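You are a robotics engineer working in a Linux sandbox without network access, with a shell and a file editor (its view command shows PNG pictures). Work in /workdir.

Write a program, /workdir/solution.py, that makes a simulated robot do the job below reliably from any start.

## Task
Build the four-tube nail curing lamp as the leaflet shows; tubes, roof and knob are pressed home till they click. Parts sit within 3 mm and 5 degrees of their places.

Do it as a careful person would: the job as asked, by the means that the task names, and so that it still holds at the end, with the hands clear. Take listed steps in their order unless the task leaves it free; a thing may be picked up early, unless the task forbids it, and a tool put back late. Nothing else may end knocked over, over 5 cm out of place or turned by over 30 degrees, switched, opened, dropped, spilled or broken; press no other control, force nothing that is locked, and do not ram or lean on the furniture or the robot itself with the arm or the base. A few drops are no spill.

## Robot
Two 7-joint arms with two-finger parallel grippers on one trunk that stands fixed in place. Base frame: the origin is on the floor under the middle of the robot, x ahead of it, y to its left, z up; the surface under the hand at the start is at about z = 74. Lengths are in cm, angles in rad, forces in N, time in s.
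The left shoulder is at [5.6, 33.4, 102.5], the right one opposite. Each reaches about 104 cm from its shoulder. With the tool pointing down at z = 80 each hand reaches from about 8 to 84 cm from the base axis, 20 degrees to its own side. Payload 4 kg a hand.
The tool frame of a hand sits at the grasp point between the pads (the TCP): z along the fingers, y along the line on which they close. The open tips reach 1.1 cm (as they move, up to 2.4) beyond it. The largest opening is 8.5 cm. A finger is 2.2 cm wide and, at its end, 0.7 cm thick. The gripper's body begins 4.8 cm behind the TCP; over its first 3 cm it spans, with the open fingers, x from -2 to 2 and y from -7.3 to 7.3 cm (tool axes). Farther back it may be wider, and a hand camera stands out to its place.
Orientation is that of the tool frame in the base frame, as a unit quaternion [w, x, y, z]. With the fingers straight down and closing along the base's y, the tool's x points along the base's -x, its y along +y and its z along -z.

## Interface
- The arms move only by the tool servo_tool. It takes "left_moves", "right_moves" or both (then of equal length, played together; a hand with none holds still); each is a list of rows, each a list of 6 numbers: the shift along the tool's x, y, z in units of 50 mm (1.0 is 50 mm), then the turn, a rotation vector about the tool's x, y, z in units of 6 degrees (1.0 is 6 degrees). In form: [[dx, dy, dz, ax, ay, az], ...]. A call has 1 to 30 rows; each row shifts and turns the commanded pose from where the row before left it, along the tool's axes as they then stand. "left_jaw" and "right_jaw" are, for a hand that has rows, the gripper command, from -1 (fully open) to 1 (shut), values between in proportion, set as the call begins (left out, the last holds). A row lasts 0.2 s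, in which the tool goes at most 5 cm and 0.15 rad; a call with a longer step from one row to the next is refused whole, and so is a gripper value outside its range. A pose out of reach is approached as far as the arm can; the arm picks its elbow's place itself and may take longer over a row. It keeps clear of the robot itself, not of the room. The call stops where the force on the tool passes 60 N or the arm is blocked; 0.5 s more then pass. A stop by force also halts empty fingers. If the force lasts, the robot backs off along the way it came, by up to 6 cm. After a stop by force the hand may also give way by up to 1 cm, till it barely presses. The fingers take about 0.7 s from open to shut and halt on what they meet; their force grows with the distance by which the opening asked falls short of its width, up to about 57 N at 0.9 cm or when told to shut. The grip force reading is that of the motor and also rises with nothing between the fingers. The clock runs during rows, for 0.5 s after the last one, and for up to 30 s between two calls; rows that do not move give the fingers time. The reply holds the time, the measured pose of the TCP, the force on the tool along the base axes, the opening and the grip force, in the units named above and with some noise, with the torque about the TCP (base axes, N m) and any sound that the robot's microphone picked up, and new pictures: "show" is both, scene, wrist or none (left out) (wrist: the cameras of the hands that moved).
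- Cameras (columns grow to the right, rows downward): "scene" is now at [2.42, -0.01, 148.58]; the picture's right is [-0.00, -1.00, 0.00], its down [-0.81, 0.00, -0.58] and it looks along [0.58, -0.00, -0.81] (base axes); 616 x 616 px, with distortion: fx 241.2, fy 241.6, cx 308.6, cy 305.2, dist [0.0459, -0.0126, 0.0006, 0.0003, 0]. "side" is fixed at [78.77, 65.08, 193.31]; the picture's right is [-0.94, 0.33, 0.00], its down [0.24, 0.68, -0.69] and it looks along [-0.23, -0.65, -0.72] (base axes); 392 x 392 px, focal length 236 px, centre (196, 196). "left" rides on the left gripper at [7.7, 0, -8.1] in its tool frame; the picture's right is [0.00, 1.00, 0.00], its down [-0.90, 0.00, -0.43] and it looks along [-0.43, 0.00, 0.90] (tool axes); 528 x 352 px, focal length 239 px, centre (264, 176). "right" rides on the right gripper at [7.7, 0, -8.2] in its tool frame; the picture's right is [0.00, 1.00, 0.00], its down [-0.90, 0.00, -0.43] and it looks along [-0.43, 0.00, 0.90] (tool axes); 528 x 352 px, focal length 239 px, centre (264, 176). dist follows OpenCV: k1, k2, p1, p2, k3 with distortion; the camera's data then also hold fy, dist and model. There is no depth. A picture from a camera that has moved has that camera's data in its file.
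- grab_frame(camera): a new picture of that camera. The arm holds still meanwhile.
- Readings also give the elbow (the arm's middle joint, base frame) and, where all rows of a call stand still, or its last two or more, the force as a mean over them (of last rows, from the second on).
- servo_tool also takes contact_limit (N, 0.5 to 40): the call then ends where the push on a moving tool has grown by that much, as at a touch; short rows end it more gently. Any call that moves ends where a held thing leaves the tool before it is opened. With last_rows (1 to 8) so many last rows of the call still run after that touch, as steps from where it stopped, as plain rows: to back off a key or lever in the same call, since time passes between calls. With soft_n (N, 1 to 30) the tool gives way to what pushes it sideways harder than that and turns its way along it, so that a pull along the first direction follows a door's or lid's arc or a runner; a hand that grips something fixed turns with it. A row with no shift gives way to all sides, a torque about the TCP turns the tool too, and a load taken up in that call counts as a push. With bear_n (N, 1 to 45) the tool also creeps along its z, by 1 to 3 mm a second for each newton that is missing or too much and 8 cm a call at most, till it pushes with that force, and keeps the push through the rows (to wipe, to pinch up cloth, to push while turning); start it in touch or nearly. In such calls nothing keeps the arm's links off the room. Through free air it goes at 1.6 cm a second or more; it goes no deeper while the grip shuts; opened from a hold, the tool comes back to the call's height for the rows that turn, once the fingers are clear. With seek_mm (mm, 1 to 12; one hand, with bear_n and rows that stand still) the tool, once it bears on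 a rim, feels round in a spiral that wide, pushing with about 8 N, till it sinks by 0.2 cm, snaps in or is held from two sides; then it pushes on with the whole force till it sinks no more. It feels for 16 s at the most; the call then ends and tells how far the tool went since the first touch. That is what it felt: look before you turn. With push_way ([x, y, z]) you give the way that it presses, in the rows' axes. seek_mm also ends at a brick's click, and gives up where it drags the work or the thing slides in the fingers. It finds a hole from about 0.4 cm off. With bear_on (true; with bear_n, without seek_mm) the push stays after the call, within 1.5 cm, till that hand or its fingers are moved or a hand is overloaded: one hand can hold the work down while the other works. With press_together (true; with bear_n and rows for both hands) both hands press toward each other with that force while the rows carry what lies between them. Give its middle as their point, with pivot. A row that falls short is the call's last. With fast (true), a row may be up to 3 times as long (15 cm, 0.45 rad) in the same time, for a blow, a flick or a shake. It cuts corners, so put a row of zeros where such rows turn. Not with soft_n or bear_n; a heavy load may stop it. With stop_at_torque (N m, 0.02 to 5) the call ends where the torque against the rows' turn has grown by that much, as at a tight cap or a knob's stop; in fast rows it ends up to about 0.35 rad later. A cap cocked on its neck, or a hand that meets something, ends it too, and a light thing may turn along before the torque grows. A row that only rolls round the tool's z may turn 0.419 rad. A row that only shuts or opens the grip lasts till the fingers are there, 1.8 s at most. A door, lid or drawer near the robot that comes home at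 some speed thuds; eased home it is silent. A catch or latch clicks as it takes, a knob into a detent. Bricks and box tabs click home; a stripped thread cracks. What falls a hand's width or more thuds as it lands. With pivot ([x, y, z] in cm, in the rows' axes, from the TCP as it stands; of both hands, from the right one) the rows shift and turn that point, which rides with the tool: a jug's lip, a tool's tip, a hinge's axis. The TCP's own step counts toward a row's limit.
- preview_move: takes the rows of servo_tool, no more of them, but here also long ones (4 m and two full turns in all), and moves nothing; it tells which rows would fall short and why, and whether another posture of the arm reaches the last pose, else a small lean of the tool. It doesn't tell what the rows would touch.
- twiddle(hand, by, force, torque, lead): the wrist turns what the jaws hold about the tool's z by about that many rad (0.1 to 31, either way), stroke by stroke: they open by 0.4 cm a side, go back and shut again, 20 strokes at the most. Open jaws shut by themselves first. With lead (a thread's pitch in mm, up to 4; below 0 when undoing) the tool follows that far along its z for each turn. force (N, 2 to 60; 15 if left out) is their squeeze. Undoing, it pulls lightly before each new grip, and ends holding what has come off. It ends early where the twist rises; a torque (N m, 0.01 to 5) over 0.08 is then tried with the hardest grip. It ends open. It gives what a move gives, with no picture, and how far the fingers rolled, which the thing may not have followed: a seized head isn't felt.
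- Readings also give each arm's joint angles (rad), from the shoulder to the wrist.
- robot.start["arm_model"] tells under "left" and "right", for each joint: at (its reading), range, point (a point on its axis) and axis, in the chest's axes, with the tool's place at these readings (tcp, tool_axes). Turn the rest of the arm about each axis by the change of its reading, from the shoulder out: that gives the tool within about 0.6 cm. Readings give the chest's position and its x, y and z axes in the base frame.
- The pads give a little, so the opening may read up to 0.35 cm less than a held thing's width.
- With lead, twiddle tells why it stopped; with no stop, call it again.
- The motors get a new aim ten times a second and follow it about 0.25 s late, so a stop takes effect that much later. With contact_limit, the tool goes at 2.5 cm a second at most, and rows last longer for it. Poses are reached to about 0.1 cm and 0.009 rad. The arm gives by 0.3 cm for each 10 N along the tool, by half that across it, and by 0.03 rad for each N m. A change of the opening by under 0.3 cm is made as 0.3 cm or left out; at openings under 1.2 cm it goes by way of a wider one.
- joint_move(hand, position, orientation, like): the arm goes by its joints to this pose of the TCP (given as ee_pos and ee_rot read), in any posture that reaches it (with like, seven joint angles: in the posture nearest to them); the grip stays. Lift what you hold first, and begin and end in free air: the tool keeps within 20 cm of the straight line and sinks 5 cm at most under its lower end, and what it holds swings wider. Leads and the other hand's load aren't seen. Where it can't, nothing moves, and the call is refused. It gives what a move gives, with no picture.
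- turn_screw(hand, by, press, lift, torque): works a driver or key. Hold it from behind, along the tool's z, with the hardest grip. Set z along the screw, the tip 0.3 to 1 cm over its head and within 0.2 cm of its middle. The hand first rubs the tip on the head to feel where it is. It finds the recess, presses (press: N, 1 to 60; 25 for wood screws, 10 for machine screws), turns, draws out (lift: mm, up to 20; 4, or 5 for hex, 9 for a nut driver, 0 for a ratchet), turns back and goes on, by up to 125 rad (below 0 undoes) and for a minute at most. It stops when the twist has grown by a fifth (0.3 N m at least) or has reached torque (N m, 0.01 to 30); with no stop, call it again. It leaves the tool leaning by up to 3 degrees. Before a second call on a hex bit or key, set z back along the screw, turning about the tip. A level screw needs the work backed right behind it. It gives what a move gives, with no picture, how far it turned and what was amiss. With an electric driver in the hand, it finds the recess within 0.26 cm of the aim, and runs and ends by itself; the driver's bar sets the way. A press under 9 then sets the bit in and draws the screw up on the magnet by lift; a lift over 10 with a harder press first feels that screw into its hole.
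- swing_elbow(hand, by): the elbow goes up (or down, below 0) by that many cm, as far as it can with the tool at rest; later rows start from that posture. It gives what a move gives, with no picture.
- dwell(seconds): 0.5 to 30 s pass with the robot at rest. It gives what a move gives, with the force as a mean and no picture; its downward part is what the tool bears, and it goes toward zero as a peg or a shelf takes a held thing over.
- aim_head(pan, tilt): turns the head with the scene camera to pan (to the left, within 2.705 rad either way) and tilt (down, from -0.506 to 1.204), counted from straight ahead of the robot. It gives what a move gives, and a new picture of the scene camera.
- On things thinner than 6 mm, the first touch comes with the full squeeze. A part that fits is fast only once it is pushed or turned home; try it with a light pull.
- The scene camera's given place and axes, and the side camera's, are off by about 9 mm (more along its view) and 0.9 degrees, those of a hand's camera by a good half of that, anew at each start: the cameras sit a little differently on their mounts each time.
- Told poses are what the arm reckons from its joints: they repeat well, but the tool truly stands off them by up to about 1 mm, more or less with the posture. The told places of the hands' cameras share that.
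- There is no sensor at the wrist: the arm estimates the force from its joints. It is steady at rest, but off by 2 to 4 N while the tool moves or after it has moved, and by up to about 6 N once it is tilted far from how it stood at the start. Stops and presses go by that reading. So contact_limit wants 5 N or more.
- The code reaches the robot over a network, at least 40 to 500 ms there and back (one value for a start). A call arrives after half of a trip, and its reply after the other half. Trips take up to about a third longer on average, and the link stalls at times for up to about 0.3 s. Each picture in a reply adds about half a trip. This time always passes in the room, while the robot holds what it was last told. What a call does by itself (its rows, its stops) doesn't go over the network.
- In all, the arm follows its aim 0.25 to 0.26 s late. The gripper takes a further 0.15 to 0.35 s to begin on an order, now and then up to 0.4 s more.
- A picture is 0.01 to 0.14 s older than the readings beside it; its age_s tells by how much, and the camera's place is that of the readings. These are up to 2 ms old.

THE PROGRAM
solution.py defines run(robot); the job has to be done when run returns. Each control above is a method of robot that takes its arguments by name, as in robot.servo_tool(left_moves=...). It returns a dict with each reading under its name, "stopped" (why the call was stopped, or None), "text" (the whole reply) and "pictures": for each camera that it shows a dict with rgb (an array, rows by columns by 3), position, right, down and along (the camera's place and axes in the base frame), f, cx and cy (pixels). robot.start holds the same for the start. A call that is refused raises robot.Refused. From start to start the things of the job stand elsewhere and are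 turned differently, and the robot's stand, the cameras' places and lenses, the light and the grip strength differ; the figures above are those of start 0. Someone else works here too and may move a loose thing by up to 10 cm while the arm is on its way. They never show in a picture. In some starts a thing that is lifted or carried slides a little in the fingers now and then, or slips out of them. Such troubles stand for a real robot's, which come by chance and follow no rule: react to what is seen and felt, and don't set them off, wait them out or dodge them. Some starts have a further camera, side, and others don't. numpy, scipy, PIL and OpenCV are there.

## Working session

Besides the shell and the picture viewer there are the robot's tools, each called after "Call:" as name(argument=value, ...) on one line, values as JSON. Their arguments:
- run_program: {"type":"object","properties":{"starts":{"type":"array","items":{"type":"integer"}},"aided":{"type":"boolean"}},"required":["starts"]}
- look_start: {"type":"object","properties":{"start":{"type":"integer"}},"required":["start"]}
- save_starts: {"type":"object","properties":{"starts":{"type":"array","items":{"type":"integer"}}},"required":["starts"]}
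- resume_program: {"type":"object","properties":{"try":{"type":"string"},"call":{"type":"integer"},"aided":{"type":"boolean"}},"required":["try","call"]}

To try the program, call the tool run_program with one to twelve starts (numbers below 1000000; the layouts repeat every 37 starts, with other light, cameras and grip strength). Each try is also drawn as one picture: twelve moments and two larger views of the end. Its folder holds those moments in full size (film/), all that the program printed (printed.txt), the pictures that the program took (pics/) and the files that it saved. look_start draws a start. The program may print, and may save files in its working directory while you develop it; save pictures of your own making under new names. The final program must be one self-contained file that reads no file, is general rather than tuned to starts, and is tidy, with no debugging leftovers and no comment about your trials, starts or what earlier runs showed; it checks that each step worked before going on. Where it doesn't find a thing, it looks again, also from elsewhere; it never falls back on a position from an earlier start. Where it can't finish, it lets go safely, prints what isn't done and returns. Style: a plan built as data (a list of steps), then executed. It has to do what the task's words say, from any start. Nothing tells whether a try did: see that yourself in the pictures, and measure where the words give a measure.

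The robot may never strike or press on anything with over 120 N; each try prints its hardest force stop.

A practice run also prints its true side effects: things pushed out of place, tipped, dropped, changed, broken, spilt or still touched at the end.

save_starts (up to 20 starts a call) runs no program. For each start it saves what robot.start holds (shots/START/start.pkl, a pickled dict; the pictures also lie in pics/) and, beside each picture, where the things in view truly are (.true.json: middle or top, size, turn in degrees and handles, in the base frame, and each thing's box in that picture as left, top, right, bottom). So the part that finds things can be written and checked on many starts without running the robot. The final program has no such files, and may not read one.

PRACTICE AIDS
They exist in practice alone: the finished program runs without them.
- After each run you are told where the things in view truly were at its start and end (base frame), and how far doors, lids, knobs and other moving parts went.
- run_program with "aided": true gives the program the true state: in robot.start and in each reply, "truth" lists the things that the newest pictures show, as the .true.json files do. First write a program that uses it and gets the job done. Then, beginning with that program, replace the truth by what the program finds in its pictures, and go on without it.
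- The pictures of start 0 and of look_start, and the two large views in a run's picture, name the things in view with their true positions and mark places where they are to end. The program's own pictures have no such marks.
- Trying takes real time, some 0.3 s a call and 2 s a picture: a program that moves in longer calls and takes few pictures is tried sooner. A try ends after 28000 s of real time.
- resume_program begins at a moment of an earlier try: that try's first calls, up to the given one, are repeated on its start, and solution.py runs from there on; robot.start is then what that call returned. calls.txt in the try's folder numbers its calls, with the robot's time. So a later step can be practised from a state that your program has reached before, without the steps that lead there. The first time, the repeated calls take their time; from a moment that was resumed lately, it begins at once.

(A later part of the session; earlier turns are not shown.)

```bash
cd /workdir; cat src/48_*.py src/50_*.py src/60_*.py src/70_*.py
```

```text
# ---------------------------------------------------------------- calibrating the hands' cameras

def balance_white(hand, view):
    """Take the flanks of the open fingers to be grey."""
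    flanks = np.array(list(itertools.product([1.1], (-4.75, -4.6, -4.45, 4.45, 4.6, 4.75), np.arange(-2.3, 0.3, 0.1))))
    grey = view.colours(view.pixels(apply(inverse(hand.mount), flanks))[None])[0].mean(axis=0)
    hand.balance = hand.balance * grey.mean() / grey


def calibrate_on_fingers(hand, view):
    """Shift the camera on its mount until the open fingers show where they should."""
    hand.mount = hand.told_mount
    point, _, across, _, _ = visible_outline(SHAPES["fingers"], view.tool, view, ())
    light = np.log(cv2.GaussianBlur(view.exact[..., 1], (0, 0), 1.5) + 12)
    side, along = np.arange(-1.8, 1.81, 0.12), np.arange(-3, 3.01, 0.25)
    shifts = np.stack(np.meshgrid(side, side, along), axis=-1).reshape(-1, 1, 3)
    outer, inner = (cv2.remap(light, view.pixels(apply(inverse(hand.mount), point + by * across) - shifts).astype(np.float32),
                              None, cv2.INTER_LINEAR, borderMode=cv2.BORDER_REPLICATE) for by in (0.13, -0.13))
    hand.mount = hand.mount @ shift(*shifts[np.argmax(np.clip(outer - inner, -0.3, 0.6).mean(axis=1)), 0])
    fingers = fit(Target(SHAPES["fingers"], view.tool, leeway(0.3, 0.3, 0.3, 0.3, 0.3, 0.3)), [view], 3)
    hand.mount = inverse(fingers.pose) @ view.camera
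    return fingers.support


def calibrate_on_body(hand, views, body):
    """Adjust the camera's mount and the body's pose together; returns the pose and the worst view's support."""
    sigma = np.r_[leeway(3, 3, 3, 0.05, 0.05, 10), leeway(1, 1, 1, 0.6, 0.6, 0.6)]
    level = levelled(body)
    for spread in np.r_[7, 7, narrowing(6)]:
        parts = [edge_equations(SHAPES["body"], body, view, (), spread) for view in views]
        offsets, rows = [part[0] for part in parts], [np.c_[part[1], part[2]] for part in parts]
        for view in views:
            offset, _, by_camera, _ = edge_equations(SHAPES["fingers"], view.tool, view, (), min(spread, 3))
            offsets.append(offset)
            rows.append(np.c_[0 * by_camera, by_camera])
        J, offset = np.concatenate(rows), np.concatenate(offsets)
        strayed = np.r_[difference(level, body), difference(hand.told_mount, hand.mount)]
        step = np.linalg.solve(J.T @ J + np.diag(sigma ** -2), J.T @ offset - strayed / sigma ** 2)
        body, hand.mount = body @ nudge(step[:6]), hand.mount @ nudge(step[6:])
    return body, min(part[3].mean() if len(part[3]) else 0 for part in parts)

# ---------------------------------------------------------------- choosing hands, grips and postures

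HOVER = 9.0


def room_clearance(T, gap, body):
    """A hand's least gap to the table and to the leaflet, which leans back behind the work."""
    balls = placed_balls(T, hand_balls(gap))
    x, y, z = (balls[:, :3] - body[:3, 3]).T
    foot = max(17, x[0] + 5)
    slope = (foot + 0.55 * z - x) / np.hypot(1, 0.55)
    leaflet = np.max([slope, np.abs(y) - 26, z - 28], axis=0)
    return (np.minimum(leaflet, z + 1.5) - balls[:, 3]).min()


@dataclass
class Choice:
    cost: float
    hand: Hand
    part: np.ndarray
    grip: Grip
    spin: np.ndarray  # which of its like ways round the part goes in
    joints: np.ndarray


def taking_path(hand, part, grip):
    """Tool poses: hovering over the part, just above it, and gripping it."""
    tip = shift(0, 0, finger_reach(grip.width))
    T = part @ grip.tool @ tip @ turn("x", grip.twist) @ inverse(tip)
    return [hand.arm.eased(raised(T, HOVER)), raised(T, 3), T]


def seating_path(hand, body, step, tool_in_part):
    """Tool poses: hovering over the lamp, level with the housing's top, just short of the part's place, and there."""
    seated, lead_in = step.seat @ tool_in_part, LEAD_IN[step.kind]
    drop = max(HOUSING_TOP + 0.6 - step.seat[2, 3] - lead_in[2] - BOUNDS[step.kind][0][2], 0)
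    gate = body @ moved(seated, np.add(lead_in, (0, -0.05 * drop, drop)))
    return [hand.arm.eased(raised(gate, 2.8)), gate, body @ moved(seated, lead_in), body @ seated]


def station_cost(hand, poses, gap, body):
    cost, joints = hand.arm.posture_for(poses)
    if np.isfinite(cost):
        cost += 2 * max(-room_clearance(poses[-1], gap, body), 0) ** 2
    return cost, joints


def bracing_path(body, x, forward, sideways):
    """Tool poses that bring the flank of the shut fingers to the back edge of the housing's top."""
    edge = body @ shift(x, HOUSING_BACK - 0.3, HOUSING_TOP - 0.3) @ turn("z", 90)
    T = edge @ turn("y", -forward) @ turn("x", 180 + sideways) @ shift(1.48, 0, 1.6 - finger_reach(0))
    behind = moved(T, 1.5 * body[:3, 1])
    return [raised(behind, 5), behind, T]


def brace_options(hand, body, step):
    """Ways for a hand to back the housing up behind this step's socket."""
    options = []
    for aside, forward, sideways in itertools.product((0, -1.5, 1.5, -3, 3), (10, 20), range(-45, 46, 15)):
        path = bracing_path(body, step.seat[0, 3] + aside, forward, sideways)
        cost, _ = station_cost(hand, [path[0], path[2]], 0, body)
        cost += 0.3 * aside ** 2 + ((forward - 12) / 15) ** 2 + (sideways / 50) ** 2
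        if np.isfinite(cost):
            options.append((cost, path, np.concatenate([placed_balls(T, hand_balls(0)) for T in path])))
    return options


def swept_balls(hand, path, joints):
    """The room that a hand and its arm take up along a short path."""
    links = hand.arm.link_balls(*hand.arm.forward(joints)[:2])
    return np.concatenate([links] + [placed_balls(T, hand_balls(4.3)) for T in path])


def best_brace(helper, options, swept):
    """Cost, path and posture of the brace that leaves the other hand most room."""
    best = np.inf, None, None
    if options:
        gaps = clearance(np.array([option[2] for option in options]), swept)
        costs = np.array([option[0] for option in options]) + 0.8 * np.maximum(3 - gaps, 0) ** 2
        costs[gaps < 0.5] = np.inf
        for index in np.argsort(costs)[:12]:
            path = options[index][1]
            cost, joints = helper.arm.posture_for(path, swept)
            if cost + costs[index] < best[0]:
                best = cost + costs[index], path, joints
    return best


def choose(hands, step, parts, body):
    """The part, hand and grip with which this step is best done."""
    choices = []
    for hand in hands:
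        braces, seats = None, {}
        for grip in GRIPS[step.kind]:
            takes = [(*station_cost(hand, taking_path(hand, part, grip), grip.opening, body), part) for part in parts]
            takes = [(cost - 0.03 * hand.side * part[1, 3], joints, part) for cost, joints, part in takes]
            cost, take_joints, part = min(takes, key=lambda take: take[0])
            for angle in SYMMETRY[step.kind] if np.isfinite(cost) else ():
                spin = turn("z", angle)
                path = seating_path(hand, body, step, spin @ grip.tool)
                key = tuple(np.round(path[-1], 2).flat)
                if key not in seats:
                    seats[key] = station_cost(hand, path, grip.opening, body)
                more, seat_joints = seats[key]
                if not np.isfinite(more):
                    continue
                roll = 0.05 * abs(seat_joints[6] - take_joints[6])
                choice = Choice(grip.cost + cost + more + roll, hand, part, grip, spin, take_joints)
                if step.kind == "tube":
                    braces = brace_options(hand.other, body, step) if braces is None else braces
                    choice.cost += best_brace(hand.other, braces, swept_balls(hand, path, seat_joints))[0]
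                choices.append(choice)
    best = min(choices, key=lambda choice: choice.cost, default=None)
    if best is None or not np.isfinite(best.cost):
        raise Trouble("no hand reaches both the part and its place")
    return best


# ---------------------------------------------------------------- getting about

TRAVEL_LEVEL = 13.0  # over the table; clears the finished lamp


def swing_clearance(hand, start, end, body):
    """Gaps along a move by the joints: to the work and the leaflet, and to the other arm."""
    others, gaps = hand.other.balls(), []
    for share in np.linspace(0, 1, 3 + int(10 * np.abs(end - start).max())):
        elbow, wrist, T = hand.arm.forward(start + share * (end - start))
        balls = hand.bulk(T)
        height = (balls[:, 2] - balls[:, 3]).min() - body[2, 3]
        gaps.append((min(height - TRAVEL_LEVEL + 3.5, room_clearance(T, hand.gap, body) + 2),
                     clearance(np.r_[balls, hand.arm.link_balls(elbow, wrist)], others)))
    return np.array(gaps)


def aloft(hand, T, body, extra=0.0):
    """The pose lifted until hand and load are over everything on the table."""
    balls = hand.bulk(T)
    lift = body[2, 3] + TRAVEL_LEVEL + extra - (balls[:, 2] - balls[:, 3]).min()
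    return hand.arm.eased(raised(T, lift)) if lift > 0.3 else T


def nearest_posture(hand, T, like):
    options = hand.arm.postures(T)
    if options is None or not np.isfinite(options[1]).any():
        return None
    q, cost, _ = options
    return q[np.argmin(np.abs(q - like).sum(axis=1) + np.where(np.isfinite(cost), 0, np.inf))]


def resting_place(hand, body):
    return np.array([38, 46 * hand.side, body[2, 3] + 30])


def best_route(hand, target, joints, body):
    """The roomiest way to a pose: the pose to rise to first, the stops, and the least gap to the other arm."""
    routes, aside = [], (-4, 14 * hand.side, 0)
    for way, extra in itertools.product(range(4), (0, 3, 6, 10)):
        first, last = (aloft(hand, T, body, extra) for T in (hand.aim, target))
        rest = pose(last[:3, :3], resting_place(hand, body))
        detour = [[], [moved(last, aside)], [moved(first, aside)], [moved(first, aside), rest, moved(last, aside)]][way]
        stops = [(T, nearest_posture(hand, T, joints if np.allclose(T[:3, :3], last[:3, :3]) else hand.joints))
                 for T in detour + [last]]
        chain = [hand.joints, nearest_posture(hand, first, hand.joints), *(q for _, q in stops), joints]
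        if any(q is None for q in chain):
            continue
        gaps = [swing_clearance(hand, a, b, body) for a, b in zip(chain, chain[1:])]
        gaps[0][:, 0] = gaps[-1][:, 0] = np.inf  # straight up from the work, and straight down to it
        gaps = np.concatenate(gaps)
        tightness = np.sum(np.maximum((2, 4) - gaps, 0) ** 3)
        routes.append((tightness + 0.5 * way + 0.05 * extra, first, stops, gaps[:, 1].min()))
        if tightness == 0:
            break
    if not routes:
        raise Trouble(f"the {hand.name} hand finds no way there")
    return min(routes, key=lambda route: route[0])[1:]


def travel(hand, target, joints, body):
    """Bring a hand to a pose in the given posture, over the work and round the other arm."""
    hand.reset_aim()
    distance, angle = apart(hand.aim, target)
    if distance > 8 or angle > 30 or np.abs(joints - hand.joints).max() > 0.45:
        first, stops, room = best_route(hand, target, joints, body)
        trace("route", hand.name, len(stops), round(room, 1), round(np.abs(joints - hand.joints).max(), 1))
        if apart(hand.aim, first)[0] > 0.3:
            hand.glide(first)
        for stop in stops:
            hand.swing(*stop)
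    if apart(hand.aim, target)[0] > 0.01:
        hand.glide(target)


def park(hand, body):
    """Take a hand out to its own side, turning it as little as may be."""
    if np.linalg.norm(hand.tool[:3, 3] - resting_place(hand, body)) > 5:
        poses = [shift(*resting_place(hand, body)) @ turn("z", facing) @ turn("x", 180) for facing in range(0, 360, 30)]
        options = [(T, *hand.arm.posture_for([T])) for T in poses]
        target, _, joints = min((option for option in options if np.isfinite(option[1])),
                                key=lambda option: option[1] + np.abs(option[2] - hand.joints).max())
        travel(hand, target, joints, body)


def make_way(hand, path, joints, body):
    """Park the other hand if it is near this one's way to a path, or near the path itself."""
    if (clearance(swept_balls(hand, path, joints), hand.other.balls()) < 6
            or best_route(hand, path[0], joints, body)[2] < 5):
        park(hand.other, body)


def viewpoint(hand, target, facing, lean, distance):
    """The tool pose from which a point shows a little above the middle of the picture."""
    sight = apply(hand.told_mount, (0, -0.2 * distance, distance))
    return shift(*target) @ turn("z", facing) @ turn("y", lean) @ turn("x", 180) @ shift(*-sight)


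def aim_camera(hand, target, body, facings, distances, leans=(-15, 0, 20), others=None, merit=lambda T: 0):
    """Point the camera at a target from whichever of these sides is easiest and has most merit."""
    options, others = [], hand.other.balls() if others is None else others
    for facing, lean, distance in itertools.product(facings, leans, distances):
        T = viewpoint(hand, target, facing, lean, distance)
        cost, joints = hand.arm.posture_for([T], others)
        balls = hand.bulk(T)
        room = min(room_clearance(T, hand.gap, body), clearance(balls, others),
                   (balls[:, 2] - balls[:, 3]).min() - body[2, 3] - TRAVEL_LEVEL + 4)
        if np.isfinite(cost) and room > 3:
            effort = 0.15 * np.abs(joints - hand.joints).max() + (lean / 40) ** 2 + 0.1 * max(6 - room, 0) ** 2
            options.append((cost + effort - merit(T), T, joints))
    if not options:
        raise Trouble(f"the {hand.name} camera cannot get a view")
    travel(hand, *min(options, key=lambda option: option[0])[1:], body)


# ---------------------------------------------------------------- what is known of the work

TABLE = 74.0
WORK_AREA = (60, 0), (28, 58)  # middle and half size

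# Height of a loose part's frame over the table, and how far its pose may stray from a first guess.
LIES_AT = {"pan": 1.5, "tube": 1.8, "wall": 0.8, "roof": 0.8, "knob": 0.8}
STRAY = {"body": leeway(1, 1, 1, 0.3, 0.3, 4), "pan": leeway(0.7, 0.7, 0.7, 5, 5, 3),
         "tube": leeway(0.5, 0.5, 0.02, 0.5, 0.5, 3), "wall": leeway(0.5, 0.5, 0.02, 0.5, 0.3, 3),
         "roof": leeway(0.5, 0.5, 0.4, 1, 1, 3), "knob": leeway(0.5, 0.5, 0.02, 0.1, 0.1, 0.1)}
CREDIBLE = {"pan": 0.35, "tube": 0.5, "wall": 0.48, "roof": 0.5, "knob": 0.2}  # colour score times edge support


def within(kind, T, point, margin):
    """Whether a point lies over a thing's footprint, widened by a margin."""
    low, high = np.array(BOUNDS[kind])[:, :2]
    local = apply(inverse(T), point)[:2]
    return np.all((local > low - margin) & (local < high + margin))


class Bench:
    """The two hands, the lamp as far as it is built, the steps that are left and the parts that lie about."""

    def __init__(self, robot, plan):
        readings, sounds = dict(robot.start), []
        self.hands = right, left = [Hand(robot, name, readings, sounds) for name in ("right", "left")]
        right.other, left.other = left, right
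        self.lamp, self.body, self.level = SHAPES["body"], shift(55, 0, TABLE), TABLE
        self.to_do, self.done, self.placed = list(plan), [], set()
        self.loose, self.surveys = defaultdict(list), 0
        self.calibrated, self.in_doubt = False, True

    @property
    def carrier(self):
        return next((hand for hand in self.hands if hand.load), None)

    @property
    def screens(self):
        return [(self.body, self.lamp.boxes)]

    def tick_off(self, count=1):
        """Count steps as done, or with a count below 0 as open again."""
        plan, count = self.done + self.to_do, len(self.done) + count
        self.done, self.to_do, self.lamp = plan[:count], plan[count:], SHAPES["body"]
        for step in self.done:
            if step.kind:  # the roof hides much of the body, so its own edges help to place the lamp
                self.lamp = self.lamp.joined(SHAPES[step.kind], step.seat[:3, 3], step.kind == "roof")

    def overview(self):
        """Pictures of the whole table, from other places each time."""
        self.surveys += 1
        dx, dy, facings = [(0, 0, [180]), (-5, -9, [150, 210]), (6, 5, [165, 195])][(self.surveys - 1) % 3]
        views = []
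        for hand in self.hands:
            if not hand.load:
                if hand.side * hand.other.tool[1, 3] > -15:
                    park(hand.other, self.body)
                for x, y in ((46, 32), (64, 26)):
                    aim_camera(hand, (x + dx, (y + dy) * hand.side, TABLE + 1), self.body, facings, [42])
                    views.append(hand.look(gap=FULL_GAP))
        return views

    def survey(self):
        """Find the lamp's body and the loose parts."""
        views = self.overview()
        if not self.calibrated:
            for view in views[::2]:
                calibrate_on_fingers(view.hand, view)
                balance_white(view.hand, view)
        self.find_body(views)
        if not self.calibrated:
            self.calibrate()
        if not self.carrier:
            self.find_parts(views)
        self.in_doubt = False

    def find_body(self, views):
        guesses = [T for _, T in candidates("body", views, self.level, *WORK_AREA, 4)]
        fits = [fit(Target(self.lamp, T, STRAY["body"]), views, 7, around(0.7))
                for T in guesses + [self.body] * self.calibrated]
        best = max(fits, key=lambda result: result.support, default=None)
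        if best is None or best.support < 0.5:
            raise Trouble("the lamp's body is not to be seen")
        self.body = levelled(best.pose)

    def calibrate(self):
        """Fix each camera's place on its hand from two near views of the lamp's body."""
        for hand in self.hands[::-1]:
            park(hand.other, self.body)
            views = []
            for facings in ([180], [105, 255]):
                aim_camera(hand, apply(self.body, (0, 0, 3)), self.body, facings, [28])
                views.append(hand.look())
            near = fit(Target(self.lamp, self.body, STRAY["body"]), views, 7, around(0.5, 1))
            mount = hand.mount
            body, support = calibrate_on_body(hand, views, near.pose)
            if support < 0.7:
                hand.mount = mount
                raise Trouble("the lamp's body is not where it was seen")
            self.body, self.level = levelled(body), body[2, 3]
        self.calibrated = True

    def spot(self, kind, views, centre, reach, count):
        """Poses of things of a kind that these views show, with their credibility, the best first."""
        found = []
        for score, guess in candidates(kind, views, self.level + LIES_AT[kind], centre, reach, count):
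            result = fit(Target(SHAPES[kind], guess, STRAY[kind], self.screens), views, 3.5)
            found.append((score * result.support, result.pose))
        return sorted(found, key=lambda item: -item[0])

    def find_parts(self, views):
        table = table_outline(views, self.level)
        taken = [("body", self.body)]
        for kind in ("roof", "pan", "tube", "wall", "knob"):
            wanted = sum(step.kind == kind and step not in self.placed for step in self.to_do)
            poses = self.loose[kind] = []
            for credit, T in self.spot(kind, views, *WORK_AREA, wanted + 8) if wanted else ():
                margin = 4 if kind == "wall" else 0.5
                if (len(poses) < wanted and credit > CREDIBLE[kind]
                        and cv2.pointPolygonTest(table, tuple(T[:2, 3]), True) > -2
                        and not any(within(other, U, T[:3, 3], margin if other in ("pan", "roof") else 0.5)
                                    for other, U in taken)):
                    poses.append(T)
                    taken.append((kind, T))

    def as_known(self, screens):
        """The lamp as a thing to be fitted that has not moved."""
        guess = raised(self.body, self.level - self.body[2, 3])
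        return Target(self.lamp, guess, leeway(0.05, 0.05, 0.04, 0.03, 0.03, 0.12), screens)

    def track_body(self, views, screens=()):
        """Follow the body where it has shifted a little."""
        known = self.as_known(screens)
        kept = fit(known, views, 2.2)
        shifted = fit(replace(known, sigma=leeway(0.3, 0.3, 0.04, 0.03, 0.03, 1)), views, starts=around(0.5, 1))
        trace("  kept body", kept)
        trace("  shifted body", shifted)
        result = shifted if shifted.support > kept.support + 0.06 else kept
        if result.support < 0.5:
            raise Trouble("the lamp's body is not where it was seen")
        self.body = levelled(result.pose)

    def relate(self, part, views, kind):
        """Fit a part and the lamp against each other; the first view says where the two are in the room."""
        lamp = self.as_known([(part.guess, part.shape.boxes)])
        lamp, result = fit_together([lamp, part], views, 2.2, adrift=views[1] if len(views) > 1 else None)
        trace("  relate body", lamp)
        trace("  relate " + kind, result, difference(part.guess, result.pose))
        if lamp.support < 0.5:
            raise Trouble("the lamp's body is not where it was seen")
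        self.body = levelled(lamp.pose)
        return result
```

```bash
cd /workdir; cat src/80_*.py; cat src/90_*.py
```

```text
# ---------------------------------------------------------------- taking a part

@dataclass(eq=False)
class Step:
    name: str
    work: Callable
    kind: str = None  # of the part that it takes
    seat: np.ndarray = None  # where that part goes, in the body's frame
    rests_on: int = 0  # so many of the steps before it are checked again if the part does not go in


@dataclass
class Load:
    step: Step
    grip: Grip
    held: np.ndarray  # the part in the tool's frame
    source: np.ndarray  # where it lay
    offers: int = 0  # how often it has been offered to its place


def recognise(bench, kind, guess, views):
    """The pose of a loose part from near by; it has to be about where it was seen before."""
    near = candidates(kind, views, guess[2, 3], guess[:2, 3], (2.5, 2.5), 1)
    seeds = [guess] + [moved(guess, T[:3, 3] - guess[:3, 3]) for _, T in near]
    others = [(T, SHAPES[name].boxes) for name, poses in bench.loose.items() for T in poses
              if apart(T, guess)[0] > 2]
    result = max((fit(Target(SHAPES[kind], seed, STRAY[kind], bench.screens + others), views, starts=around(0.5))
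                  for seed in seeds), key=lambda result: result.support)
    trace("recognise " + kind, result)
    if result.support < 0.5:
        raise Trouble("it is not where it was seen")
    return result.pose


def take(bench, step, parts):
    """Pick up one of these parts for a step; returns the hand that holds it."""
    if not parts:
        raise Trouble("it is nowhere to be seen")
    choice = choose(bench.hands, step, parts, bench.body)
    hand, grip, part = choice.hand, choice.grip, choice.part
    path = taking_path(hand, part, grip)
    make_way(hand, path, choice.joints, bench.body)
    travel(hand, path[0], choice.joints, bench.body)
    hand.rest(1, gap=FULL_GAP)
    views = [hand.look()]
    part = recognise(bench, step.kind, part, views)
    hand.glide(taking_path(hand, part, grip)[1], gap=grip.opening, stride=2)
    views.append(hand.look())
    part = recognise(bench, step.kind, part, views[1:])
    part = fit(Target(SHAPES[step.kind], part, STRAY[step.kind], bench.screens), views, 2).pose
    trace("part " + step.kind, part)
    path = taking_path(hand, part, grip)
    hand.glide(path[2], stride=0.8, contact_limit=10)
    hand.rest(1, gap=0)
    if abs(hand.gap - grip.width) > 0.3:
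        hand.rest(1, gap=grip.opening)
        raise Trouble("the fingers did not close on it")
    bench.loose[step.kind] = [T for T in bench.loose[step.kind] if T is not choice.part]
    # The jaws centre the part and square it up; only a shift along the pads and a turn between them remain.
    offset = difference(np.eye(4), inverse(hand.tool) @ part @ grip.tool) * (1, 0, 1, 0, 1, 0)
    held = nudge(offset) @ inverse(choice.spin @ grip.tool)
    hand.load = Load(step, grip, held, hand.tool @ held)
    bench.placed.discard(step)
    hand.glide(path[1], stride=0.8)
    hand.glide(path[0], stride=2)
    return hand


def rise(hand, path):
    """Go straight up out of the work, and on to the first pose of the path that led into it."""
    if path[1][2, 3] > hand.aim[2, 3] + 0.3:
        hand.move_by((path[1] - hand.aim)[2, 3] * UP, stride=1.5)
    hand.reset_aim()
    hand.move(path[0], stride=2)


def creep_off(hand):
    """A wall tips at the least jolt, so the fingers barely part and then leave it very slowly."""
    hand.rest(6, gap=WALL_PLAY)
    hand.move_by(1.3 * UP, stride=0.3)
    hand.move_by(2 * UP, stride=0.07)


def let_go(hand, path):
    """Open the fingers and draw them off the part."""
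    load, hand.load = hand.load, None
    if load.step.kind == "wall":
        creep_off(hand)
    else:
        hand.rest(2, gap=load.grip.opening)
        hand.move_by(3 * UP - 0.5 * (load.step.kind == "tube") * unit(hand.aim[:3, 2] * (1, 1, 0)), stride=0.5)
    rise(hand, path)


def put_back(bench, hand):
    """Set the load down where it was taken."""
    load = hand.load
    down = load.source @ inverse(load.held)
    path = [hand.arm.eased(raised(down, HOVER)), raised(down, 3), down]
    cost, joints = hand.arm.posture_for(path)
    if not np.isfinite(cost):
        raise Trouble("there is no place to set it down")
    make_way(hand, path, joints, bench.body)
    travel(hand, path[0], joints, bench.body)
    hand.move(path[1], stride=1, contact_limit=6)
    hand.move(raised(down, -0.2), stride=0.15, contact_limit=5)
    bench.loose[load.step.kind].append(hand.tool @ load.held)
    let_go(hand, path)


# ---------------------------------------------------------------- bringing it to its place

def slides(shifts):
    return [shift(x, 0, z) @ turn("y", angle) for x, z, angle in shifts]


SMALL_SLIDES = slides([(0, 0.5, 0), (0.5, 0, 0), (-0.5, 0, 0), (0, -0.5, 0), (0, 0, 6), (0, 0, -6), (0, 1, 0),
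                       (1, 0, 0), (-1, 0, 0), (0, 0.5, 6), (0, 0.5, -6), (0, 0, 12), (0, 0, -12)])
LARGE_SLIDES = slides(itertools.product((0, 0.9, -0.9, 1.8, -1.8), (0, 0.7, 1.4), (0, 9, -9, 18, -18, 27, -27, 36, -36)))


def sight(bench, hand, track):
    """See with both cameras how the load sits between the fingers, and where it stands to the body."""
    load, kind = hand.load, hand.load.step.kind
    views = [hand.look(), hand.other.look()]
    if track:
        bench.track_body(views, [(hand.tool @ load.held, SHAPES[kind].boxes)])
    pads, sag = inverse(load.held) @ shift(0, 0, finger_reach(load.grip.width) - 1), 1.5 if kind == "pan" else 0.2
    firm = Target(SHAPES[kind], hand.tool @ load.held, leeway(0.02, 0.02, 0.02, sag, 0.5, 0.2), bench.screens, pads)
    loose = replace(firm, sigma=leeway(0.3, 0.02, 0.3, sag, 4, 0.2))
    kept, slid = fit(firm, views, 2.5), fit(loose, views, starts=SMALL_SLIDES)
    if slid.support < 0.6:
        slid = max(slid, fit(loose, views, starts=LARGE_SLIDES), key=lambda result: result.support)
    trace("  kept " + kind, kept)
    trace("  slid " + kind, slid, difference(firm.guess @ pads, slid.pose @ pads))
    result = bench.relate(replace(loose, guess=slid.pose) if slid.support > kept.support + 0.04 else firm, views, kind)
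    if result.support < 0.4:
        raise Trouble("it does not show between the fingers")
    load.held = inverse(hand.tool) @ result.pose


def placing(bench, hand, offset=(0, 0, 0)):
    """The tool pose that puts the load this far (in the body's frame) from its place."""
    return bench.body @ moved(hand.load.step.seat, offset) @ inverse(hand.load.held)


def shortfall(bench, hand):
    """How far the load stands from its place, in the body's frame."""
    return (inverse(bench.body) @ hand.tool @ hand.load.held)[:3, 3] - hand.load.step.seat[:3, 3]


def watch(bench, hand, tool, swept):
    """Bring the free hand's camera to where it sees most of the load at this tool pose."""
    kind, watcher = hand.load.step.kind, hand.other
    if watcher.gap < FULL_GAP - 1:
        watcher.rest(1, gap=FULL_GAP)
    part, gripper = tool @ hand.load.held, [(tool, gripper_boxes(hand.gap))]

    def merit(T):
        view = View(watcher, watcher.sample, T, watcher.gap)
        screens = gripper + view.screens[:1]
        of_part = visible_outline(SHAPES[kind], part, view, screens + bench.screens)[0]
        of_lamp = visible_outline(bench.lamp, bench.body, view, screens + [(part, SHAPES[kind].boxes)])[0]
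        sight = unit(part[:3, 3] - view.camera[:3, 3])
        return (6 * len(of_part) / len(SHAPES[kind].point) + min(len(of_lamp) / 150, 1.5)
                + 2 * abs(sight @ tool[:3, 1]))

    middle = (apply(part, np.mean(BOUNDS[kind], axis=0)) * 2 + apply(bench.body, (0, 0, 3))) / 3
    aim_camera(watcher, middle, bench.body, range(0, 360, 15), (28, 35), (0, 15, 30, 40), swept, merit)


def brace(bench, hand):
    """Put the free hand's fingers behind the housing, so that the body can neither slide nor tip."""
    helper, swept = hand.other, swept_balls(hand, [hand.aim, placing(bench, hand)], hand.joints)
    cost, path, joints = best_brace(helper, brace_options(helper, bench.body, hand.load.step), swept)
    if not np.isfinite(cost):
        raise Trouble("the other hand cannot hold the body")
    helper.rest(1, gap=0)
    travel(helper, path[0], joints, bench.body)
    helper.glide(path[1], stride=1.2, contact_limit=10)
    helper.move(path[2], stride=0.3, rest=1)
    trace("brace", helper.force @ bench.body[:3, :3], difference(path[2], helper.tool))


def unbrace(bench, helper):
    helper.move_by(1.5 * bench.body[:3, 1], stride=0.4)
    helper.move_by(6 * UP, stride=2)


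def way_in(bench, hand):
    return seating_path(hand, bench.body, hand.load.step, inverse(hand.load.held))


def held_badly(bench, hand):
    """Whether the load has turned so far in the fingers that it has to be taken anew."""
    load = hand.load
    turned = min(apart(turn("z", angle) @ load.grip.tool, inverse(load.held))[1] for angle in SYMMETRY[load.step.kind])
    return turned > 15 or not np.isfinite(hand.arm.posture_for(way_in(bench, hand))[0])


def bring(bench, hand):
    """Carry the load to a pose over its place, with the other hand's camera watching."""
    path = way_in(bench, hand)
    _, joints = hand.arm.posture_for(path)
    make_way(hand, path, joints, bench.body)
    travel(hand, path[0], joints, bench.body)
    watch(bench, hand, path[2], np.r_[swept_balls(hand, path, joints), hand.balls()])
    sight(bench, hand, track=True)
    if held_badly(bench, hand):
        raise Setback("it has turned in the fingers")


# ---------------------------------------------------------------- putting it in

def grid(first, second):
    """Offsets from two lists of steps (vector, count), nearest first."""
    (a, m), (b, n) = first, second
    cells = sorted(itertools.product(range(-m, m + 1), range(-n, n + 1)), key=lambda c: c[0] ** 2 + 1.1 * c[1] ** 2)
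    return [i * np.array(a) + j * np.array(b) for i, j in cells if (i / (m + 0.5)) ** 2 + (j / (n + 0.5)) ** 2 < 1]


# Sideways offsets at which a part is offered to its opening, the likeliest first.
TRIES = {"tube": [np.array((x, 0, z)) for x, z in ((0, 0.12), (0, 0.42), (0, -0.18), (0.3, 0.12), (-0.3, 0.12))],
         "wall": grid(((0, 0.17, 0), 2), ((0.12, 0, 0), 2)),
         "roof": [np.array((x, y, 0)) for y in (-0.03, -0.2) for x in (0, 0.3, -0.3, 0.6, -0.6)]}

# Heights over its place at which a part meets the rim of its opening, and from which on it is inside.
ENTRY = {"wall": (1.2, 0.45), "roof": (0.8, 0.28), "knob": (1.0, 0.5)}


def press_home(bench, hand, way, before=lambda: None):
    """Press harder and harder, until there is a click."""
    for force in (20, 28, 36, 45, 53):
        if not hand.clicked:
            before()
        if not hand.clicked:
            hand.press(way, force)
            trace("press", force, shortfall(bench, hand), hand.force @ bench.body[:3, :3], hand.other.force @ bench.body[:3, :3], hand.clicked)
    hand.ease()


def check_fast(hand, way):
    """Without a click, try the part with a light pull; one that is not fast is drawn out again."""
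    hand.ease()
    if not hand.clicked:
        start = hand.tool
        hand.move_by(-0.45 * way, stride=0.1, rest=2)
        trace("pull", difference(start, hand.tool), hand.force)
        if way @ (start - hand.tool)[:3, 3] > 0.18:
            hand.move_by(-2 * way, stride=0.3)
            raise Trouble("it did not click")
        hand.ease()


def offer_tube(bench, hand):
    """Push a tube lightly at one offset after another, until its plug enters the socket."""
    way, body, braced = bench.body[:3, 1], bench.body, hand.other.tool
    for offset in TRIES["tube"]:
        hand.move(placing(bench, hand, offset + (0, -1.9, 0)), stride=0.5)
        hand.move(placing(bench, hand, offset + (0, -1.35, 0)), stride=0.3)
        hand.press(way, 12)
        bench.body = moved(body, way * (way @ (hand.other.tool - braced)[:3, 3]))
        trace("offer", offset, shortfall(bench, hand), hand.force @ bench.body[:3, :3], hand.clicked)
        if hand.clicked or shortfall(bench, hand)[1] > -0.75:
            return
        hand.move(placing(bench, hand, offset + (0, -2.1, 0)), stride=0.5)
    raise Trouble("it does not find its socket")


def plug_in(bench, hand):
    """Press a tube into its socket against the other hand."""
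    helper, way = hand.other, bench.body[:3, 1]
    try:
        brace(bench, hand)
        offer_tube(bench, hand)
        press_home(bench, hand, way, before=lambda: helper.move_by(-0.55 * way, stride=0.2))
    finally:
        unbrace(bench, helper)
    check_fast(hand, way)
    trace("plugged", shortfall(bench, hand), hand.force @ bench.body[:3, :3])
    bench.body = moved(bench.body, way * shortfall(bench, hand)[1])


def feel_in(bench, hand):
    """Lower the load lightly into its opening, at one offset after another."""
    kind = hand.load.step.kind
    rim, inside = ENTRY[kind]
    for offset in TRIES[kind]:
        hand.move(placing(bench, hand, offset + (rim + 0.5) * UP), stride=0.5, rest=1)
        hand.move(placing(bench, hand, offset + (rim - 0.35) * UP), stride=0.2)
        if shortfall(bench, hand)[2] < rim - 0.2:
            hand.move(placing(bench, hand, offset - 0.15 * UP), stride=0.15, contact_limit=6)
        height = shortfall(bench, hand)[2]
        trace("poke", offset, shortfall(bench, hand), hand.force @ bench.body[:3, :3], hand.readings["stopped"], hand.clicked)
        if height < inside or hand.clicked:
            return
        rim = max(height, ENTRY[kind][0] - 0.3)
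        hand.move(placing(bench, hand, offset + (rim + 0.5) * UP), stride=0.4)
    raise Trouble("it does not find its opening")


def stand_in(bench, hand):
    feel_in(bench, hand)
    hand.ease()


def press_on_roof(bench, hand):
    feel_in(bench, hand)
    press_home(bench, hand, -UP)
    check_fast(hand, -UP)


def press_on_knob(bench, hand):
    rim, inside = ENTRY["knob"]
    hand.move(placing(bench, hand, (rim + 0.1) * UP), stride=0.3)
    hand.seek(-UP)
    trace("seek", shortfall(bench, hand), hand.readings["stopped"], hand.clicked)
    if shortfall(bench, hand)[2] > inside and not hand.clicked:
        raise Trouble("it does not find the shaft")
    press_home(bench, hand, -UP)
    check_fast(hand, -UP)


def lay_pan(bench, hand):
    """Set the pan down on the floor of the body and slide it up to the housing."""
    hand.move(placing(bench, hand, (0, -0.6, 0.6)), stride=0.6, contact_limit=6)
    hand.move(placing(bench, hand, (0, -0.6, -0.3)), stride=0.15, contact_limit=5)
    height = shortfall(bench, hand)[2]
    trace("pan down", shortfall(bench, hand), hand.force @ bench.body[:3, :3])
    if height > 0.5:
        raise Trouble("it does not come down on the floor")
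    hand.move(placing(bench, hand, (0, -0.6, height + 0.1)))
    hand.move(placing(bench, hand, (0, 0, height + 0.1)), stride=0.15, contact_limit=5)
    trace("pan in", shortfall(bench, hand), hand.force @ bench.body[:3, :3])


# ---------------------------------------------------------------- checking

ASKEW = [turn("y", 6), turn("y", -6), *around(0.4, 0.8), shift(0, 0, 1)]
SITS_WITHIN = {"pan": (0.45, 0.5, 0.35), "wall": (0.3, 0.5, 0.4)}  # at any corner, along the body's axes


def locate(bench, step, views):
    """Fit a part that has been left in or near its place."""
    shape = SHAPES[step.kind]
    bench.track_body(views, [(bench.body @ step.seat, shape.boxes)])
    sigma = leeway(0.2, 0.3, 0.15, 1, 5 if step.kind == "wall" else 1, 1.5)
    part = Target(shape, bench.body @ step.seat, sigma, bench.screens)
    fits = [fit(replace(part, guess=part.guess @ start), views, 3) for start in [pose(), *ASKEW]]
    best = max(fits, key=lambda result: result.support + 0.04 * (result is fits[0]))
    result = bench.relate(replace(part, guess=best.pose), views, step.kind)
    trace("inspect " + step.kind, result, difference(bench.body @ step.seat, result.pose))
    return result


def closer_look(bench, step):
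    """Two pictures of a part's place, from the hand that is nearer to it."""
    middle = apply(bench.body @ step.seat, np.mean(BOUNDS[step.kind], axis=0))
    hand, views = max(bench.hands, key=lambda hand: hand.side * middle[1]), []
    park(hand.other, bench.body)
    for facings in (range(90, 181, 15), range(195, 286, 15)):
        aim_camera(hand, middle, bench.body, facings, [28, 34])
        views.append(hand.look(gap=FULL_GAP))
    return views


def inspect(bench, step, views):
    """Check that a part that does not click sits in its place; one that sits beside it is taken out again."""
    result = locate(bench, step, views or closer_look(bench, step))
    if result.support < 0.5:
        if not views:
            bench.placed.discard(step)
        raise Trouble("it does not show in its place")
    corners = np.array(list(itertools.product(*zip(*BOUNDS[step.kind]))))
    if np.any(np.abs(apply(inverse(bench.body @ step.seat) @ result.pose, corners) - corners) > SITS_WITHIN[step.kind]):
        take(bench, step, [result.pose])
        raise Setback("it sat beside its place")


# ---------------------------------------------------------------- the kinds of step

def hold(bench, step):
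    """The hand that holds this step's part. A part that sits badly in it or will not go in is taken anew."""
    hand = bench.carrier
    if hand and (held_badly(bench, hand) or hand.load.offers >= 2 and step.kind != "wall"):
        put_back(bench, hand)
        bench.tick_off(-step.rests_on)
        raise Setback("it was put back")
    return hand or take(bench, step, bench.loose[step.kind])


def install(bench, hand, put_in):
    """From over its place, put the load in and let go of it."""
    step, path = hand.load.step, way_in(bench, hand)
    hand.load.offers += 1
    try:
        hand.glide(path[1])
        hand.glide(path[2], stride=0.5, rest=1, contact_limit=8)
        sight(bench, hand, track=False)
        hand.sounds.clear()
        put_in(bench, hand)
    except Trouble:
        rise(hand, path)
        raise
    let_go(hand, way_in(bench, hand))
    bench.placed.add(step)


def fetch_and(put_in):
    """The work of a step that takes a part, puts it in and checks it by its click or else by sight."""
    def work(bench, step):
        views = []
        if step not in bench.placed:
            hand = hold(bench, step)
            bring(bench, hand)
            install(bench, hand, put_in)
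            if step.kind not in SITS_WITHIN:
                return
            if clearance(placed_balls(hand.tool, hand_balls(FULL_GAP)), hand.other.balls()) > 2:
                hand.rest(1, gap=FULL_GAP)
            views = [hand.look(), hand.other.look()]
        inspect(bench, step, views)
    return work


def reach_in(bench, paths, gap):
    """Of these (cost, path) pairs, start on the one that either hand follows most easily; returns hand and path."""
    options = []
    for hand, (cost, path) in itertools.product(bench.hands, paths):
        path = [hand.arm.eased(path[0]), *path[1:]]
        more, joints = station_cost(hand, path, gap, bench.body)
        if np.isfinite(more):
            options.append((cost + more + 0.3 * np.abs(joints - hand.joints).max(), hand, path, joints))
    if not options:
        raise Trouble("no hand reaches it")
    _, hand, path, joints = min(options, key=lambda option: option[0])
    hand.rest(1, gap=gap)
    make_way(hand, path, joints, bench.body)
    travel(hand, path[0], joints, bench.body)
    return hand, path


def tucking_path(body, facing, lean):
    """Tool poses that bring the shut fingertips down before the pan's lip, under the last socket, and up to it."""
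    T = turn("x", lean) @ turn("z", facing) @ turn("x", 180)
    tips = apply(T, list(itertools.product((-1.1, 1.1), (-0.9, 0.9), [finger_reach(0)])))
    T = shift(SOCKETS[-1][0], PAN_LIP - tips[:, 1].max(), FLOOR + 0.4 - tips[:, 2].min()) @ T
    return [body @ moved(T, offset) for offset in ((0, -1.2, 10), (0, -1.2, 0), (0, 0, 0))]


def tuck_pan(bench, _):
    """A tube's click jolts the pan forward: slide it back up to the housing."""
    bench.track_body([hand.look() for hand in bench.hands])
    hand, path = reach_in(bench, [(((lean - 14) / 12) ** 2, tucking_path(bench.body, facing, lean))
                                  for facing in range(0, 360, 90) for lean in (5, 12, 20)], gap=0)
    way = bench.body[:3, 1]
    hand.glide(path[1], stride=0.6, contact_limit=8)
    hand.move(moved(path[2], 0.3 * way), stride=0.15)
    short = way @ (path[2] - hand.tool)[:3, 3]
    trace("tucked", hand.name, round(short, 2), hand.force @ bench.body[:3, :3])
    hand.move(path[1], stride=0.6)
    hand.glide(path[0], stride=2.5)
    if not -0.25 < short < 0.4:
        raise Trouble("it is not felt to come up against the housing")


def righting_path(wall, facing, lean):
    """Tool poses that bring the fingers down astride a wall's front corner, which the roof leaves free."""
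    T = wall @ grip((0, -7.8, 5.6), facing, -np.sign(facing) * lean, WALL_PLAY, 0, 0).tool
    return [raised(T, HOVER + 3), raised(T, 3.5), T]


def lean_of(bench, wall, views):
    """The angle by which a wall is seen to lean in its groove."""
    own = SHAPES["wall"].boxes[0] + wall.seat[:3, 3]
    screens = [(bench.body, np.array([box for box in bench.lamp.boxes if not np.allclose(box, own)]))]

    def support(angle, along):
        T = bench.body @ wall.seat @ turn("y", angle) @ shift(0, along, 0)
        found = np.concatenate([edge_equations(SHAPES["wall front"], T, view, screens, 1.5)[3] for view in views])
        return found.sum() / (len(found) + 5)

    angles = np.arange(-7, 7.1, 0.5)
    scores = np.array([max(support(angle, along) for along in (-0.25, -0.12, 0, 0.12, 0.25)) for angle in angles])
    trace("lean", angles[np.argmax(scores)], " ".join("%2.0f" % (100 * s) for s in scores))
    if scores.max() < 0.3:
        raise Trouble("it does not show in its groove")
    return angles[np.argmax(scores)]


def keep_upright(wall):
    """The work of a step that looks whether a wall has tipped, and if so closes the fingers loosely round it."""
    def work(bench, _):
        body = bench.body
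        hand, path = reach_in(bench, [((lean / 12) ** 2 + (facing > 0), righting_path(body @ wall.seat, facing, lean))
                                      for facing in (90, -90) for lean in (0, 8, 16)], gap=FULL_GAP)
        views = [hand.look()]
        bench.track_body(views)
        path = [bench.body @ inverse(body) @ T for T in path]
        try:
            hand.glide(path[1], stride=2, gap=3, rest=1)
            views.append(hand.look())
            bench.track_body(views)
            if abs(lean_of(bench, wall, views)) > 2.5:
                hand.glide(path[2], stride=0.5, contact_limit=6)
                creep_off(hand)
                raise Setback("it had tipped")
        finally:
            rise(hand, path)
    return work


# ---------------------------------------------------------------- the job

LEFT_WALL = Step("stand in the left wall", fetch_and(stand_in), "wall", shift(-11.2, -2.6, FLOOR))
RIGHT_WALL = Step("stand in the right wall", fetch_and(stand_in), "wall", shift(11.2, -2.6, FLOOR))
PLAN = [
    Step("lay in the mirror pan", fetch_and(lay_pan), "pan", shift(0, -1.7, FLOOR)),
    Step("plug in the lower left tube", fetch_and(plug_in), "tube", tube_seat(0)),
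    Step("slide the pan home", tuck_pan),
    Step("plug in the lower right tube", fetch_and(plug_in), "tube", tube_seat(1)),
    Step("slide the pan home", tuck_pan),
    Step("plug in the upper left tube", fetch_and(plug_in), "tube", tube_seat(2)),
    Step("slide the pan home", tuck_pan),
    Step("plug in the upper right tube", fetch_and(plug_in), "tube", tube_seat(3)),
    LEFT_WALL,
    RIGHT_WALL,
    Step("check the right wall", keep_upright(RIGHT_WALL)),
    Step("check the left wall", keep_upright(LEFT_WALL)),
    Step("press on the roof", fetch_and(press_on_roof), "roof", shift(0, -2.1, 8.0), rests_on=2),
    Step("press on the timer knob", fetch_and(press_on_knob), "knob", shift(*SHAFT, HOUSING_TOP)),
    Step("check the left wall under the roof", keep_upright(LEFT_WALL)),
    Step("check the right wall under the roof", keep_upright(RIGHT_WALL)),
]
ATTEMPTS = 8


def carry_out(bench):
    """Do the steps in turn; after any trouble, look at the work afresh and try again."""
    failures = Counter()
    while bench.to_do and failures[bench.to_do[0]] < ATTEMPTS:
        step = bench.to_do[0]
        try:
            if bench.in_doubt:
                bench.survey()
            step.work(bench, step)
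            bench.tick_off()
            trace("=====", bench.to_do and bench.to_do[0].name)
        except Trouble as trouble:
            trace("TROUBLE", str(trouble))
            print(f"{step.name}: {trouble}")
            failures[step] += 1
            bench.in_doubt = not isinstance(trouble, Setback)


def withdraw(bench):
    """Put down whatever is still held, and take both hands clear of the work."""
    moves = [(put_back, bench, hand) for hand in bench.hands if hand.load]
    moves += [(park, hand, bench.body) for hand in bench.hands]
    for action, *arguments in moves:
        try:
            action(*arguments)
        except Trouble as trouble:
            print(f"withdrawing: {trouble}")


def run(robot):
    bench = Bench(robot, PLAN)
    carry_out(bench)
    withdraw(bench)
    print("Not done: " + "; ".join(step.name for step in bench.to_do) if bench.to_do else "The lamp is built.")
```

```bash
cd /workdir; grep -h "TROUBLE" runs/0{2,3}*/out.txt | sed 's/^ *[0-9]* *[0-9.]* //' | sort | uniq -c | sort -rn; grep -l "slipped\|left the tool" runs/*/out.txt runs/*/printed.txt; ls runs | tail -30; cat dev/calls.py; cat dev/rec.py
```

```text
     16 TROUBLE it had tipped 
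      6 TROUBLE it sat beside its place 
      5 TROUBLE the left hand did not get there (stopped in row 3 (left hand): the arm was blocked; the commanded pose is now the measured one) 
      4 TROUBLE it sits beside its place 
      4 TROUBLE it does not show between the fingers 
      4 TROUBLE it did not click 
      3 TROUBLE the right hand did not get there (out of reach) 
      2 TROUBLE the left hand did not get there (out of reach) 
      2 TROUBLE it does not slide home 
      1 TROUBLE the right arm was stopped (stopped (left hand): the held thing left the tool; the commanded pose is now the measured one) 
      1 TROUBLE it slipped out of the fingers 
      1 TROUBLE it is nowhere to be seen 
      1 TROUBLE it is not where it was seen 
      1 TROUBLE it does not find its opening 
runs/034_start99/out.txt
runs/034_start99/printed.txt
022_start4
023_start14
023_start4
024_start12
024_start14
024_start25
024_start4
025_start25
026_start25
027_start40
027_start49
027_start60
027_start61
027_start62
027_start70
028_start44
028_start56
028_start57
028_start62
028_start64
028_start72
029_start57
030_start62
031_start62
032_start62
033_start62
034_start41
034_start51
034_start86
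034_start99
exec(open('/workdir/dev/lib.py').read())
d,a,b=sys.argv[1],int(sys.argv[2]),int(sys.argv[3])
log=[e for e in pickle.load(open('runs/'+d+'/log.pkl','rb')) if e[0]!='note' and 'refused' not in e[2]]
tool=lambda r,s:pose(Rotation.from_quat(np.roll(r[s+'_ee_rot'],-1)).as_matrix(),r[s+'_ee_pos'])
B=[true_poses(r['truth'])['body'][0] for n,k,r in log[:a+1] if 'body' in true_poses(r.get('truth',[]))][-1]
ref={}
for i in range(a,min(b+1,len(log))):
    n,k,r=log[i]
    if 'refused' in r: print(i,r); continue
    if 'left_ee_rot' not in r: continue
    for s in ('left','right'):
        if s+'_moves' in k or k.get('hand')==s or len(sys.argv)>4:
            T=inverse(B)@tool(r,s); ref.setdefault(s,T); w=np.degrees(Rotation.from_matrix(T[:3,:3]@ref[s][:3,:3].T).as_rotvec())
            print(i,'%.1f'%r['t'],s[0],len(k.get(s+'_moves',[])),T[:3,3],w,'F',np.round(np.array(r[s+'_ft_force'])@B[:3,:3]).astype(int),'M',np.array(r[s+'_wrist_torque'])@B[:3,:3],'g',r[s+'_finger_gap'],{x:y for x,y in k.items() if x in('bear_n','contact_limit','soft_n','seek_mm')} or '',(r['stopped'] or '')[:60],r.get('heard') or '')

import pickle, time
class Recorder:
    """Development only: logs every call."""
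    def __init__(self, robot):
        self._r = robot; self.start = robot.start; self.Refused = robot.Refused; self.log = []
        self.add('start', {}, robot.start)
    def add(self, name, kw, reply):
        r = {k: v for k, v in reply.items() if k != 'pictures'}
        r['pictures'] = {c: {k: v for k, v in p.items() if k != 'rgb'} for c, p in reply.get('pictures', {}).items()}
        self.log.append((name, kw, r))
    def note(self, *a): self.log.append(('note', a, {}))
    def save(self): pickle.dump(self.log, open('log.pkl', 'wb'))
    def __getattr__(self, name):
        f = getattr(self._r, name)
        def call(**kw):
            try: reply = f(**kw)
            except self.Refused as e:
                self.log.append((name, kw, {'refused': str(e)})); raise
            self.add(name, kw, reply); return reply
        return call
```

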